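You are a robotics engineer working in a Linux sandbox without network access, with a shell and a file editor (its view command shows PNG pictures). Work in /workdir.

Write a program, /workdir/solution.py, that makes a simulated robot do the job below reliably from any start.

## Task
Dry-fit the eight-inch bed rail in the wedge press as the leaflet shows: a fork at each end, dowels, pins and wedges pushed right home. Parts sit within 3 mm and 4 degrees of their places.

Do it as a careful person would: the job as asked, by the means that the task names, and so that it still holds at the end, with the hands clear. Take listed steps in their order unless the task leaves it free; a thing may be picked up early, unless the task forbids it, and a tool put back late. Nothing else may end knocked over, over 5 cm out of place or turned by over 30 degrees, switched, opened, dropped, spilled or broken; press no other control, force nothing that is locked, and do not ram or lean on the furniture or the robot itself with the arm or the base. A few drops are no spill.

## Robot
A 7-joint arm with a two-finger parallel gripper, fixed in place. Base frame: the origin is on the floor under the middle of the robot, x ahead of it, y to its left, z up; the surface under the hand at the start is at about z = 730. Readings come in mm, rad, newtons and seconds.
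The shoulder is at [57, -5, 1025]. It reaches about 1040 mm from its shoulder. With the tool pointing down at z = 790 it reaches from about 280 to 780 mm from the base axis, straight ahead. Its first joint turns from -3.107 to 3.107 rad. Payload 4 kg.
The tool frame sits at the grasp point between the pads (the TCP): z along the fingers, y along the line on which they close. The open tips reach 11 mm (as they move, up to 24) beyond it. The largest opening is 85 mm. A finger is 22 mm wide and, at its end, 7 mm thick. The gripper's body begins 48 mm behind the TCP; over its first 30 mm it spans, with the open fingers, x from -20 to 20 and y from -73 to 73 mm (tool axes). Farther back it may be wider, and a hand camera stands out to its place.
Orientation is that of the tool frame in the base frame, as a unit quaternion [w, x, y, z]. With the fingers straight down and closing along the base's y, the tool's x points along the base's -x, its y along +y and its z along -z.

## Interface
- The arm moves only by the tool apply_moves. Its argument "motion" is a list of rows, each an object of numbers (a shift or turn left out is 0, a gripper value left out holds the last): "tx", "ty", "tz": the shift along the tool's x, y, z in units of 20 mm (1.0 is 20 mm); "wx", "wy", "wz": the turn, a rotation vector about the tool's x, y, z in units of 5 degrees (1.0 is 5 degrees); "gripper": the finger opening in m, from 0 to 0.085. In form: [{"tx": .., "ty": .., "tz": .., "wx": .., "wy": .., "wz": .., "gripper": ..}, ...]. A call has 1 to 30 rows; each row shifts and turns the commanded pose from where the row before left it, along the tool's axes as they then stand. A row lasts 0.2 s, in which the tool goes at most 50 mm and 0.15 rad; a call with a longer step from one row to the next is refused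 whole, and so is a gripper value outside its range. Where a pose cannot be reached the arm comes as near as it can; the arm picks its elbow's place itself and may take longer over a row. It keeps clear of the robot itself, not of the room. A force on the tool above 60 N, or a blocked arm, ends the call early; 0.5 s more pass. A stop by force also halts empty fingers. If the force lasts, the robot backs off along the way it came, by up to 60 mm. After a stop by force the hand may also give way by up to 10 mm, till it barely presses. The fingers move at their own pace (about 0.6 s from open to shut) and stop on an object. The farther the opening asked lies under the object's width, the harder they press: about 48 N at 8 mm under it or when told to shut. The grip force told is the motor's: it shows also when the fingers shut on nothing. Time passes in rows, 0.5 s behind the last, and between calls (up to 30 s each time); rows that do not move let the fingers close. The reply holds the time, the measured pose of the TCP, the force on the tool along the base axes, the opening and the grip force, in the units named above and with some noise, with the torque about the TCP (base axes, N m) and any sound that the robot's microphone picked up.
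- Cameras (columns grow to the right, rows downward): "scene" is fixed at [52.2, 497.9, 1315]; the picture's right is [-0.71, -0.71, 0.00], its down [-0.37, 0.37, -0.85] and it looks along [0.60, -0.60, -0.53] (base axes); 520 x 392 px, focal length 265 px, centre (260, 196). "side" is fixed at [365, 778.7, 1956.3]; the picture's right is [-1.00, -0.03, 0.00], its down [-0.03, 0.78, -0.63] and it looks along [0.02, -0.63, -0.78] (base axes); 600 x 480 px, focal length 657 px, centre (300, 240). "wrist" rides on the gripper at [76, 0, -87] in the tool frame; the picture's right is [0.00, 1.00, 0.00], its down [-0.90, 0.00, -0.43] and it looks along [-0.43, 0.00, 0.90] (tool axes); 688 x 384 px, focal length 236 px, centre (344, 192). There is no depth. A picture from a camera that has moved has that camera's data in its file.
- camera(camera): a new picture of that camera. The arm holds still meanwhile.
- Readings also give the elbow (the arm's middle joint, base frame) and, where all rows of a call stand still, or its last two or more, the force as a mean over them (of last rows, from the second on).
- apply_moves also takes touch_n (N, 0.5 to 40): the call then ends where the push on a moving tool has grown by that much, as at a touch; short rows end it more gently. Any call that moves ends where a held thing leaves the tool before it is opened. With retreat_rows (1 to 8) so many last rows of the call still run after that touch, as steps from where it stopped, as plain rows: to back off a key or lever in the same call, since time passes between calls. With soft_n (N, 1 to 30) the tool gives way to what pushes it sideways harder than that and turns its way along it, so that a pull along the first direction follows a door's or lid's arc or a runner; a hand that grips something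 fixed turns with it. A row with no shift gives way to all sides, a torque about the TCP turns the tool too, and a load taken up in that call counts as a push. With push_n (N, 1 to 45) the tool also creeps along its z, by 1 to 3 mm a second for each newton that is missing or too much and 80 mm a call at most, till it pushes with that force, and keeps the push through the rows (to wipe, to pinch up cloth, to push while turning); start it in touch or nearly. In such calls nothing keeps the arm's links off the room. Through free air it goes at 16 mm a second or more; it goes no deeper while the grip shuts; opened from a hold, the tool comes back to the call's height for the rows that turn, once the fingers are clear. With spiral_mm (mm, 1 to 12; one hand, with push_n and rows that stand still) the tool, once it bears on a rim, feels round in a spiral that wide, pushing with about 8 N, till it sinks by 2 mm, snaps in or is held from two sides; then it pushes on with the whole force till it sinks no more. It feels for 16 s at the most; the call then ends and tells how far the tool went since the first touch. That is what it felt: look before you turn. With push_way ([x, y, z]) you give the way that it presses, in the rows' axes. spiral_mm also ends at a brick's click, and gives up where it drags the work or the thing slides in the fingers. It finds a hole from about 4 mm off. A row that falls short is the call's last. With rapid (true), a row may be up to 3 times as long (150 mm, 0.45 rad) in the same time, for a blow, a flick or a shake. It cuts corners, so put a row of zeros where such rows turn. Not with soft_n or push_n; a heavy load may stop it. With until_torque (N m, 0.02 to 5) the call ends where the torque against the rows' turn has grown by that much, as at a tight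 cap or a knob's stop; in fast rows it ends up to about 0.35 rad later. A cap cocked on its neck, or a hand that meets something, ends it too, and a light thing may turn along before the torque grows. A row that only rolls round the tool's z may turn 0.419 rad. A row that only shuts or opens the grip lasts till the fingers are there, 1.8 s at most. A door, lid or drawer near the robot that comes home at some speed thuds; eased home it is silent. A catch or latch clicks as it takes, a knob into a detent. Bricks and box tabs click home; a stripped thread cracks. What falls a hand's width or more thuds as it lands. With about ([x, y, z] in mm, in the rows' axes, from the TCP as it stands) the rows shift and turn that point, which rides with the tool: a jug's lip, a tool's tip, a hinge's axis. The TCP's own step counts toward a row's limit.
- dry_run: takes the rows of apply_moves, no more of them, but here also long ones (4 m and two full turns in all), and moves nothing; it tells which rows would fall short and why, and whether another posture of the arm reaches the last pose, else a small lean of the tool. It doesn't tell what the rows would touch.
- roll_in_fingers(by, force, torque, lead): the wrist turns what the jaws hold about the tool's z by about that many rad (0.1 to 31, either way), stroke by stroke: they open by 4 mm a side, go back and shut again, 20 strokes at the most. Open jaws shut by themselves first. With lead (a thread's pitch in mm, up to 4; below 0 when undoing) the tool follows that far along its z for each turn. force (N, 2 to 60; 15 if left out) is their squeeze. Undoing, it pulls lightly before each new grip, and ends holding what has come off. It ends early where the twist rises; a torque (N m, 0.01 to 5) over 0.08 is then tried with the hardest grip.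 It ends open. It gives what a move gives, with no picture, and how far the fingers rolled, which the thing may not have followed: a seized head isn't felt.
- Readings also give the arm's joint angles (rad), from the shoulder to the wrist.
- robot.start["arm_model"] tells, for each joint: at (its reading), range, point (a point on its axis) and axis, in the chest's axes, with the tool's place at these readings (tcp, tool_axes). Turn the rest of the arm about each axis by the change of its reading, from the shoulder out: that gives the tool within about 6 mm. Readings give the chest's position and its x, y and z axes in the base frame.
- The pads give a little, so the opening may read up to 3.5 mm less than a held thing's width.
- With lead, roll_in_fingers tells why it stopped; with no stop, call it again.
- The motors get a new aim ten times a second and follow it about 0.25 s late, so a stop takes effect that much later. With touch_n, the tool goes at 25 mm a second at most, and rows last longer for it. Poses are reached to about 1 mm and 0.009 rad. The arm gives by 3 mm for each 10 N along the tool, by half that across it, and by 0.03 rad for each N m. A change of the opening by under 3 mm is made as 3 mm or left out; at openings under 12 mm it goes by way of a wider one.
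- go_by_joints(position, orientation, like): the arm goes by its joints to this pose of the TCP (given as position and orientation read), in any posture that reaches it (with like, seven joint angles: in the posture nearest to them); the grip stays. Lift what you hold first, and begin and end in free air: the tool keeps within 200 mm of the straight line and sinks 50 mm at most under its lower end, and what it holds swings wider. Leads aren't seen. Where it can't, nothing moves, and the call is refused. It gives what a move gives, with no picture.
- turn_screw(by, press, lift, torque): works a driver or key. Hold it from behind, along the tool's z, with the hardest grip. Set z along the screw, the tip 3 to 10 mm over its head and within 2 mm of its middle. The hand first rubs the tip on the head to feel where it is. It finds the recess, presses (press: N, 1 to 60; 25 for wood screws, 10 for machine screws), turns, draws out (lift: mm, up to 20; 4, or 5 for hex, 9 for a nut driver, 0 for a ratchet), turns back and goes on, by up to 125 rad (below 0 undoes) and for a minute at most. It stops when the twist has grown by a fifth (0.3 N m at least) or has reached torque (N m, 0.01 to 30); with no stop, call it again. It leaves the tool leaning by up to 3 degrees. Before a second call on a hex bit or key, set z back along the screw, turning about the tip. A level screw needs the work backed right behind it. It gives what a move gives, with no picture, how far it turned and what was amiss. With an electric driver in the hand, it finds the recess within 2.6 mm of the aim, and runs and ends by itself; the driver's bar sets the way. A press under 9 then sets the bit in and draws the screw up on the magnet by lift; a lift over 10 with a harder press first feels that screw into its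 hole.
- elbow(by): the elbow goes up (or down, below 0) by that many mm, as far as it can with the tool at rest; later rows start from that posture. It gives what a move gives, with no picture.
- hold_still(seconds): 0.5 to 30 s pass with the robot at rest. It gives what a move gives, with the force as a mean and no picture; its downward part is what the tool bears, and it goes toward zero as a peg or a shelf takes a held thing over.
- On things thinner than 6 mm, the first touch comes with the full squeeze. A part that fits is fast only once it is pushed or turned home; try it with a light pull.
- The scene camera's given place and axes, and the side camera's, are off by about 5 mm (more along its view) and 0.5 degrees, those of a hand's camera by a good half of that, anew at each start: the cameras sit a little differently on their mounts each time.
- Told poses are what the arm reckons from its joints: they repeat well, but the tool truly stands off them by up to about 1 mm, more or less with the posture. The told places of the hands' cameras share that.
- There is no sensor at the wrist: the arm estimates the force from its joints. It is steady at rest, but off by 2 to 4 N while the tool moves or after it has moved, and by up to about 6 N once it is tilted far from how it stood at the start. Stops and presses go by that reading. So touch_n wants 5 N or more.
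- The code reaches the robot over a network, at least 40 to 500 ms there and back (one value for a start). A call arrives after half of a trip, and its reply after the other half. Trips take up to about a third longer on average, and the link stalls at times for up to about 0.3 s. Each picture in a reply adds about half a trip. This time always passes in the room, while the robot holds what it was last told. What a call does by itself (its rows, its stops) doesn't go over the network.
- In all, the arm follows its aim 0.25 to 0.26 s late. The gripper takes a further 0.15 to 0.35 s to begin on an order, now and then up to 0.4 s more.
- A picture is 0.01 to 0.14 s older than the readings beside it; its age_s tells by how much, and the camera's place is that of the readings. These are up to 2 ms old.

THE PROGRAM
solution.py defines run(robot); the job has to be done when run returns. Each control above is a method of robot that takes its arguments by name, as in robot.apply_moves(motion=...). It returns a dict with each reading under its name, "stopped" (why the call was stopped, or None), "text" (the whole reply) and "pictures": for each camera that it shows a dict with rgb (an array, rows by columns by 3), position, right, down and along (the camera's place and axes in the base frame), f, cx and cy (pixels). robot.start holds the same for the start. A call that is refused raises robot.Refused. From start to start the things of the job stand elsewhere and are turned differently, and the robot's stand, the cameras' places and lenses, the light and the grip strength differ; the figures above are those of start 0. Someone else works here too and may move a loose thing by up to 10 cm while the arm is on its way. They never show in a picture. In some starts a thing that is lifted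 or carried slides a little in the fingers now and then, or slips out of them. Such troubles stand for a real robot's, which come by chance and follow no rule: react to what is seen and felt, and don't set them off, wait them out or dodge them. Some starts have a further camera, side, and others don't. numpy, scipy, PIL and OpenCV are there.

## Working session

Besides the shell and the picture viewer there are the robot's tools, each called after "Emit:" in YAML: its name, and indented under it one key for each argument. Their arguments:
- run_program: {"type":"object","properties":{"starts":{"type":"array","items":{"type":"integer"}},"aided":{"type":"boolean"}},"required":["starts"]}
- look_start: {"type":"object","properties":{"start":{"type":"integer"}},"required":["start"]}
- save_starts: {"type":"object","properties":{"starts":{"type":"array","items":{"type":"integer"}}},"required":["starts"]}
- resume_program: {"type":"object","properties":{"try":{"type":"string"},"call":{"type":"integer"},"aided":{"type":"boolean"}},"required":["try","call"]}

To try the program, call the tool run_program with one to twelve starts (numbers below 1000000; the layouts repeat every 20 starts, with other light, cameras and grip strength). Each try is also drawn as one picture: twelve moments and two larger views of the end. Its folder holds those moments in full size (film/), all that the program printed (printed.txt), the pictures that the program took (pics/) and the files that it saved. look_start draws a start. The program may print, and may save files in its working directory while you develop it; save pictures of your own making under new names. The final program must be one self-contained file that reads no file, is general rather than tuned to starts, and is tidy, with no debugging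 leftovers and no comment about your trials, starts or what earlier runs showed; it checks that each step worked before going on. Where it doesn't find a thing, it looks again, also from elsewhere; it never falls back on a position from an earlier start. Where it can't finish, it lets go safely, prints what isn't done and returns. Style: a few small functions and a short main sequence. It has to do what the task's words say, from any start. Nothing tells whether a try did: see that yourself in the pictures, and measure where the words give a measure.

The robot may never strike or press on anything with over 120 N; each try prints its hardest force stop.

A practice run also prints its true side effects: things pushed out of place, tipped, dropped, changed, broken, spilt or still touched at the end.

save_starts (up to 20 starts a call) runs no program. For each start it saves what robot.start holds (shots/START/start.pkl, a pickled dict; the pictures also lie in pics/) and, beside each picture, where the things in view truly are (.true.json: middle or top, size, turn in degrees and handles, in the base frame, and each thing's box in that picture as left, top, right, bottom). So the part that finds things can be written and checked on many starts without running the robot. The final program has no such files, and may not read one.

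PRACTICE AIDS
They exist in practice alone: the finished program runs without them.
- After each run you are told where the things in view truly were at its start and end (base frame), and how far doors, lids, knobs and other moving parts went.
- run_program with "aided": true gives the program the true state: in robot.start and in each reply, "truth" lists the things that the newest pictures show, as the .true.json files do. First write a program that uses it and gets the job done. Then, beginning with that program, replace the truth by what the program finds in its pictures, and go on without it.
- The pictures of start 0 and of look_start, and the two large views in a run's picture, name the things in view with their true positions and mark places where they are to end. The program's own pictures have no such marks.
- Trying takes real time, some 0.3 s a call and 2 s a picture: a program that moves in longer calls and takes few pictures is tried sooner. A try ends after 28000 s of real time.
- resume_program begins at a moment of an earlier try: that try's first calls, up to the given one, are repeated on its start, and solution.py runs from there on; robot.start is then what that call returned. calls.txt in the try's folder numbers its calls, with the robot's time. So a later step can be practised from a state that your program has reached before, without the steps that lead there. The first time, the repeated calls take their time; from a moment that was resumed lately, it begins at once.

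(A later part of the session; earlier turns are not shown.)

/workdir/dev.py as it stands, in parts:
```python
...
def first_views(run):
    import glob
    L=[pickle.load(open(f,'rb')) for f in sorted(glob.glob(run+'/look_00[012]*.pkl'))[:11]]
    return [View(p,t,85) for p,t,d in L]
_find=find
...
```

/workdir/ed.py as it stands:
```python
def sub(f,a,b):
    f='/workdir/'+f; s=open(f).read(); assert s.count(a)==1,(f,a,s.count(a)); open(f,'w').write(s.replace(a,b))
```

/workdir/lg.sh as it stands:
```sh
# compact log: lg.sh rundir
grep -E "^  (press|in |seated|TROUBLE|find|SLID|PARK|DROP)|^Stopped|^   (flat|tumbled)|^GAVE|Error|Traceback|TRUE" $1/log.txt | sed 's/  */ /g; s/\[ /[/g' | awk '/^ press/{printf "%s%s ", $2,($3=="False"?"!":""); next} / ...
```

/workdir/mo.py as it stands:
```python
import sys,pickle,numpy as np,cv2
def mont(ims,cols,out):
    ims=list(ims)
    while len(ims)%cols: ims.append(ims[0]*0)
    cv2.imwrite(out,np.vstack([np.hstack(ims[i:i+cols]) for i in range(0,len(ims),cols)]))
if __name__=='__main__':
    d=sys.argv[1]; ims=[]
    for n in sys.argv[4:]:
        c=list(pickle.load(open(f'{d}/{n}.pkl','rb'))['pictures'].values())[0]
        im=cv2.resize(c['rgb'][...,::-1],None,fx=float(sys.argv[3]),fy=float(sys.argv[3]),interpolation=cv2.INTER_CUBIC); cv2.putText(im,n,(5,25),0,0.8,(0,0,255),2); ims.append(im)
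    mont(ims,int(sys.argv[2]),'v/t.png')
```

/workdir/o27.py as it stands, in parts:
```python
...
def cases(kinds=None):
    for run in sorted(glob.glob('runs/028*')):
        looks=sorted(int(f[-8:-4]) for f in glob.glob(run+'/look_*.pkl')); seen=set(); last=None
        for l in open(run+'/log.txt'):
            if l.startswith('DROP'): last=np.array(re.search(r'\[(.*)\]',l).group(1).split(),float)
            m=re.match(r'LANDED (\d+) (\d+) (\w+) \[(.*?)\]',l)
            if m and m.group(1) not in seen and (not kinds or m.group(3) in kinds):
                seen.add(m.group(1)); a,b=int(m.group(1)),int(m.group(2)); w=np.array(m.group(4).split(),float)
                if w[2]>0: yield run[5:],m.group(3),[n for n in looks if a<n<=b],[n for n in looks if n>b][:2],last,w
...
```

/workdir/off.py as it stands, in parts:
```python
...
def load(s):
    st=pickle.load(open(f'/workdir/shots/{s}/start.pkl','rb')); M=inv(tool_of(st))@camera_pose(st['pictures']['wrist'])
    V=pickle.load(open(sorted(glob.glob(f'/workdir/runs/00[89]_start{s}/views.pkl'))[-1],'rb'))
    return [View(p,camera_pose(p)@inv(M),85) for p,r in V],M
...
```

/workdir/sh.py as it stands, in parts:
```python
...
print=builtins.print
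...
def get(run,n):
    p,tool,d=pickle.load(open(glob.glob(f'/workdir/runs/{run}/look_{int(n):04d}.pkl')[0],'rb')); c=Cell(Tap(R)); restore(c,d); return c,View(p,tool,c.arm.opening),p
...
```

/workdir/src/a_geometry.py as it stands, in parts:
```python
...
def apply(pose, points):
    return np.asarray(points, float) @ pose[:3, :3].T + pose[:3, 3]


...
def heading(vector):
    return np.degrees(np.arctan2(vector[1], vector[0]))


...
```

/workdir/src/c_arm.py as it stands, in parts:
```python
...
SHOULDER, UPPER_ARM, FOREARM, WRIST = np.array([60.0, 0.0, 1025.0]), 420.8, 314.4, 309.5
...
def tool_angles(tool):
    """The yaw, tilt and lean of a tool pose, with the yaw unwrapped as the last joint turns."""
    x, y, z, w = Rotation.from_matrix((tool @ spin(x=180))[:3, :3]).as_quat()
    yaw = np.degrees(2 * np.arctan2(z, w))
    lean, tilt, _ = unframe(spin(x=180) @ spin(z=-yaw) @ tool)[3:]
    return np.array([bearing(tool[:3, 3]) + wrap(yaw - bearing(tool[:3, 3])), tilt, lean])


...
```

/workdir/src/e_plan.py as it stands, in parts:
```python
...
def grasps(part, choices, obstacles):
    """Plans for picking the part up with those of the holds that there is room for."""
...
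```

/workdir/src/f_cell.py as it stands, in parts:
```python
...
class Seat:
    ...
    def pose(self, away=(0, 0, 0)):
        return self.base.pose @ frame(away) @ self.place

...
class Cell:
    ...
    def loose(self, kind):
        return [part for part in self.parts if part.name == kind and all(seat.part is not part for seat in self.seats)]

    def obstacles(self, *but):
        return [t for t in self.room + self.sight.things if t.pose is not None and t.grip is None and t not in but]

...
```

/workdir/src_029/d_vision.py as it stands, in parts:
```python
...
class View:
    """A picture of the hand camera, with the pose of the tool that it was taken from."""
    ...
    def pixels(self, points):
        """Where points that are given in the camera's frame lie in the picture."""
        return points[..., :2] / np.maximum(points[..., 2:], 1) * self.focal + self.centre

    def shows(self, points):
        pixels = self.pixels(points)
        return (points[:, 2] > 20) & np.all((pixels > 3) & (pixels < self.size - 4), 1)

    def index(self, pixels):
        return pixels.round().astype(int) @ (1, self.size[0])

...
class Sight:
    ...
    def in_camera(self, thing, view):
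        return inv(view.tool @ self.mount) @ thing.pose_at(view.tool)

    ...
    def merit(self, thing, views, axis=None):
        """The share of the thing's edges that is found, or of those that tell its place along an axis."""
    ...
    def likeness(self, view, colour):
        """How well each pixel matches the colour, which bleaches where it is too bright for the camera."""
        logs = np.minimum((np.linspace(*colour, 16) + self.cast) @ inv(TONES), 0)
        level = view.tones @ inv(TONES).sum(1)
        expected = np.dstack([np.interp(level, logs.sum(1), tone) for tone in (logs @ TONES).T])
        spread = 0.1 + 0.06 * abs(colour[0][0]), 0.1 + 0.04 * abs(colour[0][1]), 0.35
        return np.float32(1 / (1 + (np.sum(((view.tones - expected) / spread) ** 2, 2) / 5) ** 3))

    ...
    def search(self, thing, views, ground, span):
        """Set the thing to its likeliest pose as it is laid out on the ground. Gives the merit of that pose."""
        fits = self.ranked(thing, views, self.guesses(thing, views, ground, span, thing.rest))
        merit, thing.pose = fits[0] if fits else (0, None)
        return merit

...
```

```bash
cd /workdir; for s in 161 167 168 174 177 172; do echo "=== $s"; grep -E "^  (TROUBLE|SLID|PARK|PRESS|find|seated)|^Stopped|TRUE" runs/031_start$s/log.txt | sed 's/  */ /g' | cut -c1-170; grep -c ELBOW runs/031_start$s/log.txt; grep TEXT runs/031_start$s/log.txt | cut -c1-200; done
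```

```text
=== 161
 PRESS 0.8633610395801068 [ 355.48 -304.88 730. 0.01 -0.01 44.93] 3
 PRESS 0.8766632247874149 [ 355.45 -304.32 730. 0.06 -0.03 45.09] 11
 seated 57 wide board 0.94 [ 0.02 -0.78 1.2 -0.23 0.08 0.11]
 SLID 306 narrow board 7.5
 seated 317 narrow board 1.11 [-0.32 0.28 -1.3 -0.05 -0.09 -0.04]
 seated 342 fork 0.73 [ 1.51 -0.28 0.3 -0.2 -0.03 -0.05]
 seated 365 fork 0.77 [-0.98 -0.1 0.04 -0.21 0. -0.07]
 seated 389 batten 1.09 [ 0.27 -0.07 0.03 0.08 0.1 0.23]
 PARK wedge [-84.96 164.96 0. ] [0. 0. 1.]
 TRUE off 481 wedge [ 3.72 -3.71 0.12] 63.0 0 [730.0, 750.0]
 TRUE off 497 wedge [-273.21 -57.57 -257.14] -162.0 0 [730.0, 750.0]
 TRUE off 499 wedge [-273.21 -57.57 -257.14] -162.0 0 [730.0, 750.0]
 TRUE off 501 wedge [-273.21 -57.57 -257.14] -162.0 0 [730.0, 750.0]
 TRUE off 503 wedge [-273.21 -57.57 -257.14] -162.0 0 [730.0, 750.0]
 find 514 wedge 0.87 -0.3 [-66.27 152.93 9.71] [0. 0. 1.]
 find truth [(array([-67., 153., 10.]), 0)]
15
  TEXT 288 joints allow a turn about the tool's z of: [5.76, -2.618] | heard: snap | stops so far: 1, the hardest at 60 N | stopped in row 1: the force on the tool passed its limit at 60 N (the readin
=== 167
 PRESS 0.8517435078214056 [467.52 -16.68 730. -0.02 0.04 89.7 ] 3
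 PRESS 0.8953494734563181 [466.8 -15.84 730. -0.05 0.03 89.94] 11
 seated 59 wide board 0.91 [-0.14 -0.77 1.02 -0.13 -0.09 0.03]
 SLID 296 narrow board 5.6
 seated 307 narrow board 0.93 [ 0.21 -0.31 0. -0.06 0.27 0.3 ]
 seated 333 fork 0.81 [ 0.29 -0.57 -0.34 0.11 -0.02 0.15]
 seated 357 fork 0.87 [-1.1 -0.1 -0.68 -0.15 0.06 -0.02]
 seated 379 batten 1.07 [ 1.99 -0.37 1.75 -0.16 -0.06 -0.02]
 PARK wedge [-98.85 150. 0.02] [0. 0. 1.]
 TRUE off 492 wedge [-148.91 -286.26 -256.85] 90.0 0 [730.0, 750.0]
 TRUE off 495 wedge [-148.91 -286.26 -256.85] 90.0 0 [730.0, 750.0]
 TRUE off 497 wedge [-148.91 -286.26 -256.85] 90.0 0 [730.0, 750.0]
 TRUE off 499 wedge [-148.91 -286.26 -256.85] 90.0 0 [730.0, 750.0]
 find 510 wedge 0.94 -0.1 [-120.68 149.16 9.94] [ 0. -0. 1.]
 find truth [(array([-119., 149., 10.]), 0)]
26
=== 168
 PRESS 0.9304447520054557 [ 565.96 -114.27 730. -0.02 -0.01 90.19] 3
 PRESS 0.8831048733886943 [ 566.79 -115.96 730. -0.05 -0.01 89.94] 11
 seated 58 wide board 1.0 [-0.46 -0.82 0.77 -0.2 0.07 -0.05]
 SLID 318 narrow board 8.7
 seated 330 narrow board 1.07 [ 0.04 0.06 -0.64 -0.05 -0.13 0.01]
 seated 354 fork 0.88 [ 0.3 -0.32 -0.66 -0.02 0.1 -0.07]
 seated 377 fork 0.85 [-0.22 -0.36 0.02 0.05 0.07 0.02]
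 seated 399 batten 1.08 [ 0.91 -0.22 0.42 0.03 0.22 0.27]
11
=== 174
 PRESS 0.8955252086155594 [417.43 -15.16 730. 0.05 -0.02 89.86] 3
 PRESS 0.9277943877611418 [417.09 -14.82 730. 0.03 -0.01 89.98] 11
 seated 58 wide board 1.02 [-0.13 -0.42 0.62 -0.1 0.06 0.05]
 seated 304 narrow board 1.05 [ 0.3 0.23 -0.91 -0.02 -0.09 -0.18]
 seated 328 fork 0.84 [ 0.79 0.05 -0.78 -0.18 0.14 0.04]
 seated 350 fork 0.86 [-1.45 -0.42 1.21 -0.15 0.1 0.2 ]
 seated 372 batten 1.05 [ 0.43 0.18 0.05 -0.04 0.1 0.01]
 PARK wedge [ 58.85 -130. 0.01] [0. 0. 1.]
 TRUE off 480 wedge [ 130.78 -86.91 -257.07] -90.0 0 [730.0, 750.0]
 TRUE off 483 wedge [ 130.78 -86.91 -257.07] -90.0 0 [730.0, 750.0]
 TRUE off 486 wedge [ 130.78 -86.91 -257.07] -90.0 0 [730.0, 750.0]
 find 497 wedge 0.85 -0.5 [ 80.66 -130.86 9.52] [0. 0. 1.]
 find truth [(array([ 80., -131., 10.]), 0)]
17
  TEXT 96 joints allow a turn about the tool's z of: [6.283, -2.443] | heard: snap | stops so far: 1, the hardest at 60 N | stopped in row 1: the force on the tool passed its limit at 60 N (the readin
=== 177
 PRESS 0.9073088133482566 [ 356.33 -517.42 730. -0.02 -0. 45. ] 3
 PRESS 0.9329278346682792 [ 356.9 -517.29 730. -0.05 -0.02 45.13] 11
 seated 57 wide board 1.03 [ 0.34 -0.33 0.46 -0.04 0.02 0.02]
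 seated 311 narrow board 1.01 [-0.73 -0.49 -0.5 -0.03 -0.2 -0.19]
 seated 333 fork 0.8 [ 0.94 -0.06 -1.37 0.18 -0.07 0.1 ]
 seated 356 fork 0.76 [ 0.22 -0.17 -1.07 0.02 -0.03 -0.03]
 seated 378 batten 1.02 [ 1.46 0.09 -2.53 -0.2 0.12 0.07]
 PARK wedge [ 58.85 150. 0. ] [ 0. -0. 1.]
 TRUE off 469 wedge [-6.55 7.79 0.5 ] 28.0 0 [730.0, 750.0]
 TRUE off 485 wedge [-162.42 34.88 -257.01] -153.0 0 [730.0, 750.0]
 TRUE off 487 wedge [-162.42 34.88 -257.01] -153.0 0 [730.0, 750.0]
 TRUE off 489 wedge [-162.42 34.88 -257.01] -153.0 0 [730.0, 750.0]
 TRUE off 491 wedge [-162.42 34.88 -257.01] -153.0 0 [730.0, 750.0]
 find 501 wedge 0.85 -0.6 [ 78.5 139.02 9.45] [0. 0. 1.]
 find truth [(array([ 77., 140., 10.]), 0)]
6
  TEXT 137 joints allow a turn about the tool's z of: [2.094, -5.061] | heard: snap | stops so far: 1, the hardest at 60 N | stopped in row 1: the force on the tool passed its limit at 60 N (the readi
=== 172
 PRESS 0.885767532444198 [ 461.54 -340.02 730. 0.02 -0.05 44.95] 3
 PRESS 0.9029938175024096 [ 461.11 -340.11 730. 0.03 -0.05 45.01] 11
 seated 58 wide board 0.99 [ 0.51 -0.17 0.33 0.01 0.02 -0.06]
 seated 325 narrow board 1.05 [ 0.52 -0.16 -0.3 0.11 0.21 0.03]
 seated 350 fork 0.83 [ 0.87 0.51 -2.42 -0.06 0.1 -0.07]
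 seated 372 fork 0.83 [-1.61 -0.29 -0.66 -0.11 0.06 0.16]
 seated 394 batten 1.06 [ 1.28 0.07 -2.18 -0.04 -0.06 -0.05]
13
  TEXT 96 joints allow a turn about the tool's z of: [5.411, -1.92] | heard: snap | stops so far: 1, the hardest at 60 N | stopped in row 1: the force on the tool passed its limit at 60 N (the reading
  TEXT 178 joints allow a turn about the tool's z of: [5.411, -2.094] | heard: snap | stops so far: 2, the hardest at 60 N | stopped in row 1: the force on the tool passed its limit at 60 N (the readi
```

```bash
cd /workdir && ls runs/031_start161 | grep -v "^look\|^state"; ls runs/031_start161/film; for s in 161 167 168; do grep -B6 -A12 "SLID" runs/031_start$s/log.txt | sed 's/  */ /g' | cut -c1-170 | grep -v "^ press"; echo; done; grep -B12 -A8 "TRUE off 481" runs/031_start161/log.txt | sed 's/  */ /g' | cut -c1-170
```

```text
calls.txt
film
film.png
log.txt
pics
printed.txt
solution.py
00_0s.png
01_37s.png
02_70s.png
03_148s.png
04_188s.png
05_241s.png
06_308s.png
07_387s.png
08_486s.png
09_681s.png
10_843s.png
11_1012s.png
 true held 302 narrow board [-1.18 -0.52 -1.41] tilt 0
 grip 302 narrow board 0.2 [-0. 0.05 -0.02 -0. -0. 0.04] 19.6
 ELBOW 302 114.65980842150792 [-0.941, 1.042, -0.642, 1.183, 0.08, 1.271, 1.984]
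 -> 60.24427512182592 [-0.806, 0.972, -0.325, 1.19, -0.19, 1.283, 2.168]
 true held 306 narrow board [ 0.6 -0.2 5.79] tilt 1
 grip 306 narrow board 7.5 [-0.05 0.18 -6.85 -0. 0.25 -0.07] 19.6
 SLID 306 narrow board 7.5
 true held 308 narrow board [ 3.93 -0.19 0.08] tilt 1
 grip 308 narrow board 0.2 [-0. -0.13 0.1 0. 0.01 0.03] 19.6
 true held 310 narrow board [ 4.1 -0.22 1.08] tilt 1
 grip 310 narrow board 0.1 [0. 0.01 0.1 0. 0.01 0.01] 19.6
 mouth [ 0.37 -0.08 -0.36 0.08 0.04 0.05]
 true held 312 narrow board [ 3.65 -0.32 0.74] tilt 0
 grip 312 narrow board 0.1 [-0. 0.01 0.09 0. 0.01 0.01] 19.6
 in narrow board [0. 0. 0.] [ 2.6 0.28 -1.58 -0.03 -0.53 0.05] [2.2 2. 0.5] None
 seated 317 narrow board 1.11 [-0.32 0.28 -1.3 -0.05 -0.09 -0.04]
== 8 call 317 t=566.7 cpu=81
 hold fork 1.2 [-132.47 -0.05 -0.04] 60
 sees 320 fork 0.91 [-0.32 0.33 -0.05 -0. -0. -0.17]

 sees 287 narrow board 1.08 [ 0. -0.15 0.02 0. -0. -0.05]
 shut 19.6 52.9 [0.6 0. 4.4]
 true held 293 narrow board [-0.26 -0.05 -0.36] tilt 0
 grip 293 narrow board 0.1 [-0. -0.07 -0.06 0. -0. 0.01] 19.6
 true held 296 narrow board [-0.59 0.08 3.68] tilt 0
 grip 296 narrow board 5.6 [-0. 0.06 -5.58 0. 0.02 -0.09] 19.6
 SLID 296 narrow board 5.6
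 true held 298 narrow board [-0.44 -0.64 -2.19] tilt 0
 grip 298 narrow board 0.1 [ 0. -0.03 0.05 0. 0. -0.01] 19.6
 true held 300 narrow board [-1.3 -0.37 -1.49] tilt 0
 grip 300 narrow board 0.1 [ 0. -0.01 0.07 -0. 0. -0. ] 19.6
 mouth [-0.1 -0.05 -0.37 -0. 0.15 -0.14]
 true held 302 narrow board [-0.57 -0.13 -1.46] tilt 0
 grip 302 narrow board 0.1 [ 0. 0.01 0.06 -0. 0. -0.01] 19.6
 in narrow board [0. 0. 0.] [ 0.07 -0.3 -1.95 -0.01 0.15 0.34] [ 0. -0.6 1. ] None
 seated 307 narrow board 0.93 [ 0.21 -0.31 0. -0.06 0.27 0.3 ]
== 8 call 307 t=610.2 cpu=78
 hold fork 11.8 [-102.21 0.05 0.02] 53
 sees 311 fork 0.83 [-0.45 0.19 -0.1 -0. -0. -0.39]

 sees 309 narrow board 1.09 [ 0. -0.08 -0.07 -0. -0. 0.02]
 shut 19.5 60.8 [ 1.7 0.9 -0.2]
 true held 315 narrow board [-0.31 -0.13 -1.32] tilt 0
 grip 315 narrow board 0.1 [-0. -0.02 -0.04 0. -0. 0.01] 19.5
 true held 318 narrow board [-1.35 0.18 6.3 ] tilt 0
 grip 318 narrow board 8.7 [-0. 0.21 -6.65 -0. -0.76 -0.07] 19.5
 SLID 318 narrow board 8.7
 true held 320 narrow board [-1.06 -0.89 -1.15] tilt 0
 grip 320 narrow board 0.2 [ 0. -0.05 0.01 0. 0. 0.05] 19.5
 true held 322 narrow board [-0.86 -0.74 -0.75] tilt 1
 grip 322 narrow board 0.1 [ 0. -0. 0.04 0. 0. 0.01] 19.5
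 mouth [ 0.1 -0.1 -0.26 -0.08 0.26 0.18]
 true held 324 narrow board [-0.88 -0.2 -1.34] tilt 1
 grip 324 narrow board 0.1 [ 0. 0. 0.06 -0. 0.01 0. ] 19.5
 in narrow board [0. 0. 0.] [ 0.6 0.07 -1.11 0. -0.47 0.1 ] [1.5 0.1 2.4] None
 ELBOW 327 57.79732438988876 [0.068, 0.567, 0.487, 1.344, -0.248, 1.285, -1.15]
 -> 28.116251449562743 [-0.061, 0.548, 0.264, 1.337, -0.124, 1.267, -1.248]
 seated 330 narrow board 1.07 [ 0.04 0.06 -0.64 -0.05 -0.13 0.01]
== 8 call 330 t=616.3 cpu=78

 mouth [-0.65 -0.27 0.04 0.03 -0.04 -0.17]
 in wedge [0. 0. 0.] [17.11 0.71 0.38 0.02 -0.03 -0.06] [ 0.8 -0.7 -1.4] None
 press 3.3/0 True [ 3.32 -0.23 -1.03 -0.07 0.47 0.07] [ 0.07 -0.64 -0. ]
 press 0.9/0 True [ 0.92 0.33 1.27 -0.06 -0.15 0.07] [0.35 0.07 1. ]
 press 0.1/5 True [ 0.07 -0.1 -0.13 -0.04 0.11 -0.04] [4.95 0.72 1.1 ]
 press -0.0/9 True [-0. -0.31 -0.43 -0.17 0.42 -0.19] [8.69 1.78 0.9 ]
== 14 call 472 t=856.7 cpu=100
 PARK wedge [-84.96 164.96 0. ] [0. 0. 1.]
 hold wedge 8.2 [-204.44 0.02 -0.06] 38
 sees 476 wedge 1.03 [-0.29 -0.2 -0.01 -0. -0. -0.17]
 sees 478 wedge 0.96 [ 0.01 -0.07 -0.05 -0. -0. -0.13]
 shut 25.6 58.6 [-4.9 2.5 2.7]
 TRUE off 481 wedge [ 3.72 -3.71 0.12] 63.0 0 [730.0, 750.0]
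 true held 484 wedge [-5.04 -1.34 0.53] tilt 0
 grip 484 wedge 0.2 [-0.01 0.12 -0.07 0. 0. -0.02] 25.6
 true held 487 wedge [-3.92 -0.68 0.67] tilt 1
 grip 487 wedge 0.0 [-0. 0. -0.01 -0. 0. 0. ] 25.6
 true held 489 wedge [-3.92 -0.93 0.84] tilt 1
 grip 489 wedge 0.0 [ 0. -0.01 0. -0. -0. 0. ] 25.6
 mouth [ 0.73 0.25 0.91 0.16 -0.05 0.03]
 in wedge [0. 0. 0.] [-0.4 -0.44 0.58 0.1 -0.41 -0.03] [ 0.5 -0.7 0.2] stopped in row 10: t
```

```bash
cd /workdir && cat o29.py; cat > o32.py <<'E'
import sys,time
exec(open('/workdir/sh.py').read().split("if __name__")[0])
run=sys.argv[1]; n=sorted(glob.glob(f'runs/{run}/look_*.pkl'))[-1][-8:-4]
c,v,p=get(run,n)
P=c.press.pose; print('shoulder',apply(inv(P),SHOULDER))
for t in c.sight.things:
    if t.pose is not None: print(t.name,apply(inv(P),t.centre),round(heading((inv(P)@t.pose)[:3,0])),(inv(P)@t.pose)[:3,2])
for part in c.loose('dowel'):
    if part.grip is not None: continue
    obs=c.obstacles(part); t0=time.time()
    for rest in part.lies:
        choices = [hold for hold in part.spare if (rest @ hold.tool)[2, 2] < -0.42]
        picks=list(grasps(part,choices,obs)); print(apply(inv(P),part.centre),len(choices),len(picks),[(round(k.cost),tool_angles(k.pose@k.hold.tool).round()) for k in picks[:4]],time.time()-t0)
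E
python o32.py 029_start130
```

```text
from sh import *
rng=np.random.default_rng(int(sys.argv[1])); res=collections.Counter()
runs=['027_start100','027_start102','027_start108','027_start117']
for it in range(int(sys.argv[2])):
    run=runs[it%4]; d=pickle.load(open(f'runs/{run}/state_2.pkl','rb')); c=Cell(Tap(R)); restore(c,d); part=c.loose('dowel')[0]; seat=c.seats[2]
    for p in c.loose('dowel')[1:]: p.pose=None
    P=c.press.pose
    while True:
        x,y=rng.normal((-190,50),(80,60)); part.pose=P@frame((x,y,0),(0,0,rng.uniform(0,360)))@shift(-22)@part.lies[1]
        if y<205 and part.gap(*[t for t in c.obstacles(part) if t.name!='bench'])>0.5: break
    msg=f'{run[-3:]} ({x:.0f},{y:.0f}) yaw {wrap(heading((inv(P)@part.pose)[:3,2])):.0f} gap {part.gap(*[t for t in c.obstacles(part) if t.name!="bench"]):.0f}'; t0=time.time()
    for k in range(3):
        try: plan,sp=plan_parking(c,part)
        except Stuck: msg+=' STUCK'; res['stuck']+=1; break
        msg+=f' -> {sp.place[:2,3].round()} up{abs(sp.place[2,2]):.0f} c{plan.cost:.0f} w{plan.hold.opening}'; part.pose=sp.pose()
        if abs(sp.place[2,2])>0.9: res[k]+=1; break
    print(msg,round(time.time()-t0),flush=True)
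print(res)
shoulder [115.16 357.28 295.4 ]
press [  0.    0.  147.5] 0 [0. 0. 1.]
leaflet [-417.52 -150.18  131.83] 0 [0. 0. 1.]
dowel block [-325.04  146.88    9.33] 0 [ 0. -0.  1.]
pin cradle [-305.22   16.95   12.67] 0 [-0.  0.  1.]
wide board [ 0.72 -0.08 84.79] 0 [-0. -0.  1.]
narrow board [288.93  21.93  42.52] 90 [-0.  0.  1.]
batten [-13.79 163.28  10.8 ] 1 [-0. -0.  1.]
fork [-426.27   -2.82   51.49] 6 [-0.  0.  1.]
fork [-431.64  102.49   51.79] 16 [-0.  0.  1.]
wedge [52.63 93.72  9.42] 155 [0. 0. 1.]
wedge [-163.8    93.55    9.64] 27 [0. 0. 1.]
pin [-332.1    21.47   25.82] 90 [-0.  0.  1.]
pin [-279.24   21.49   23.97] 90 [-0.  0.  1.]
dowel [-245.9   176.28    4.62] 75 [-0.5   0.86  0.  ]
dowel [-120.51    0.19  151.08] 0 [-0. -0.  1.]
dowel [ 271.89 -166.99    4.9 ] 75 [-0.47  0.88  0.  ]
dowel [120.72   0.09 151.44] 0 [-0. -0.  1.]
dowel [-71.38  -0.06 151.18] 0 [-0. -0.  1.]
dowel [-368.89  126.09   26.32] 0 [ 0. -0.  1.]
[-245.9   176.28    4.62] 216 0 [] 2.7293474674224854
[-245.9   176.28    4.62] 324 0 [] 7.434720993041992
[ 271.89 -166.99    4.9 ] 216 0 [] 0.4408547878265381
[ 271.89 -166.99    4.9 ] 324 116 [(30, array([28., -0., -0.])), (27, array([28., -0., -0.])), (30, array([28., -0., -0.])), (28, array([28., -0., -0.]))] 5.474954843521118
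```

```bash
cd /workdir && python - <<'E'
from ed import sub
sub('dev.py','''    L=[pickle.load(open(f,'rb')) for f in sorted(glob.glob(run+'/look_00[012]*.pkl'))[:11]]
    return [View(p,t,85) for p,t,d in L]''','''    L=[pickle.load(open(f,'rb')) for f in sorted(glob.glob(run+'/look_00[0123]*.pkl'))]
    return [View(p,t,85) for p,t,d in L if d['things'][2]['pose'] is None][-11:]''')
E
cat > o33.py <<'E'
from sh import *
for run in sorted(glob.glob('runs/02[89]*')):
    L=open(run+'/log.txt').read().split('\n'); name=run[5:]; FV=None
    ns=[int(f[-8:-4]) for f in sorted(glob.glob(run+'/look_*.pkl'))]
    for i,l in enumerate(L):
        m=re.match(r'  find (\d+) (\w+) ([\d.]+)',l)
        if not m or not L[i+1].startswith('  find truth') or float(m[3])<0.6: continue
        n=int(m[1]); k=ns.index(n)
        if k+1>=len(ns): continue
        c,v,p=get(name,ns[k+1]); FV=FV or first_views(run)
        ctr=np.array(re.search(r'\[(.*?)\]',l)[1].split(),float)
        part=min((q for q in c.parts if q.pose is not None),key=lambda q:norm(apply(inv(c.press.pose),q.centre)-ctr))
        close=[get(name,j)[1] for j in ns[k-3:k+1]]
        cols=[]
        for v in close:
            pts=apply(c.sight.in_camera(part,v),part.shape.flesh); ok=v.shows(pts)
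            if ok.any(): cols.append(c.sight.likeness(v,part.colour).flat[v.index(v.pixels(pts[ok]))].mean())
        print(name,n,m[2],m[3],'close %.2f first %.2f'%(c.sight.merit(part,close),c.sight.merit(part,FV)),np.array(cols),ctr.round(),'moved',round(norm(apply(part.origin,part.shape.middle)-part.centre)) if part.origin is not None else None,L[i+1][13:80])
E
python o33.py
```

```text
029_start126 104 dowel 0.79 close 0.76 first 0.30 [1.   0.93 0.82 1.  ] [-281.  175.   31.] moved 7 [(array([-283.,  173.,   31.]), 20)]
029_start126 187 dowel 0.81 close 0.74 first 0.68 [1.   0.99 0.98 1.  ] [-282.  125.   26.] moved 1 [(array([-283.,  123.,   26.]), 0)]
029_start126 267 dowel 0.75 close 0.75 first 0.59 [0. 0. 0. 0.] [-36. 110.   3.] moved 296 [(array([  65., -245.,    5.]), 90)]
029_start130 85 dowel 0.91 close 0.96 first 0.14 [0.89 0.85 0.92 0.9 ] [-246.  176.    5.] moved 42 [(array([-246.,  177.,    5.]), 90)]
029_start130 121 dowel 0.77 close 0.71 first 0.77 [1.   0.99 0.97 1.  ] [-281.  125.   26.] moved 1 [(array([-281.,  126.,   26.]), 0)]
029_start130 199 dowel 0.91 close 1.00 first 0.06 [1. 1. 1. 1.] [ 272. -167.    5.] moved 686 [(array([ 271., -167.,    5.]), 90)]
029_start130 304 dowel 0.95 close 0.92 first 0.42 [0.99 0.92 0.98 0.97] [-363.  167.   32.] moved 9 [(array([-362.,  169.,   31.]), 24)]
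029_start133 86 dowel 0.9 close 0.89 first 0.08 [1.   1.   0.95 0.99] [-249.  144.    6.] moved 46 [(array([-249.,  144.,    5.]), 90)]
029_start133 121 dowel 0.97 close 1.01 first 0.05 [0.97 0.76 0.87 0.99] [-277.   85.    5.] moved 46 [(array([-277.,   85.,    5.]), 90)]
029_start133 202 dowel 0.63 close 0.57 first 0.68 [0.99 0.99 1.   1.  ] [-381.  163.   18.] moved 68 [(array([-210.,   43.,   16.]), 53)]
029_start133 237 dowel 0.86 close 0.80 first 0.79 [1.   0.92 0.79 1.  ] [-369.  169.   26.] moved 1 [(array([-369.,  169.,   26.]), 0), (array([-210.,   43.,   16.]), 
029_start133 312 dowel 0.96 close 1.02 first 0.07 [0.96 0.96 0.94 0.98] [-264.   93.    4.] moved 112 [(array([-264.,   93.,    5.]), 90), (array([-210.,   43.,   16.]),
029_start133 357 dowel 0.96 close 1.03 first 0.02 [1.   0.97 0.96 1.  ] [-470.  149.    5.] moved 221 [(array([-470.,  149.,    5.]), 90), (array([-210.,   43.,   16.]),
```

```bash
cd /workdir && for r in runs/02[2-9]* runs/031*; do f=$r/log.txt; [ -f $f ] || f=$r/printed.txt; echo "$(basename $r) $(grep -E "SLID|left the tool" $f | grep -v "^Trying\|TEXT" | sed 's/the arm was stopped on its way: stopped in//; s/: the held thing.*//; s/  */ /g' | tr '\n' ';' | cut -c1-250) picks=$(grep -c '  hold ' $f)"; done
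```

```text
022_start21  picks=14
022_start26  SLID; SLID; TROUBLE 202 row 6; picks=6
022_start34  SLID; SLID; SLID; SLID; SLID; SLID; SLID; SLID; picks=16
022_start37  SLID; SLID; SLID; picks=16
023_start21  picks=0
024_start21  picks=0
025_start34  picks=0
026_start100  SLID; SLID; SLID; SLID; SLID; SLID; SLID; SLID; SLID; picks=15
026_start101  SLID; SLID; SLID; SLID; SLID; SLID; picks=16
026_start102  SLID; SLID; SLID; SLID; SLID; picks=15
026_start103  SLID; SLID; SLID; picks=16
026_start105  SLID; TROUBLE 61 row 26; SLID; SLID; SLID; SLID; picks=15
026_start108  SLID; SLID; SLID; SLID; SLID; SLID; SLID; SLID; SLID; SLID; SLID; SLID; SLID; SLID; SLID; SLID; SLID; SLID; SLID; SLID; SLID; SLID; SLID; SLID; SLID; SLID; picks=12
026_start109  SLID; SLID; SLID; SLID; SLID; picks=16
026_start111  SLID; SLID; SLID; SLID; SLID; picks=15
026_start112  SLID; SLID; picks=15
026_start115  SLID; SLID; SLID; SLID; picks=16
026_start117  SLID; SLID; picks=16
026_start118  SLID; SLID; picks=15
027_start100  SLID 281 narrow board 5.6; SLID 304 fork 26.1; SLID 349 batten 3.0; picks=15
027_start102  SLID 46 wide board 23.0; SLID 51 wide board 20.8; SLID 57 wide board 3.9; picks=15
027_start108  picks=15
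027_start117  picks=16
028_start120  picks=13
028_start122  picks=13
028_start124  picks=12
028_start125  picks=13
029_start126  SLID 53 wide board 3.9; SLID 57 wide board 5.0; picks=9
029_start127  picks=0
029_start130  TROUBLE 98 row 6; picks=9
029_start133  TROUBLE 99 row 24; TROUBLE 215 row 1; picks=15
031_start161  SLID 306 narrow board 7.5; picks=16
031_start167  SLID 296 narrow board 5.6; picks=16
031_start168  SLID 318 narrow board 8.7; picks=15
031_start172  picks=15
031_start174  picks=16
031_start177  picks=16
```

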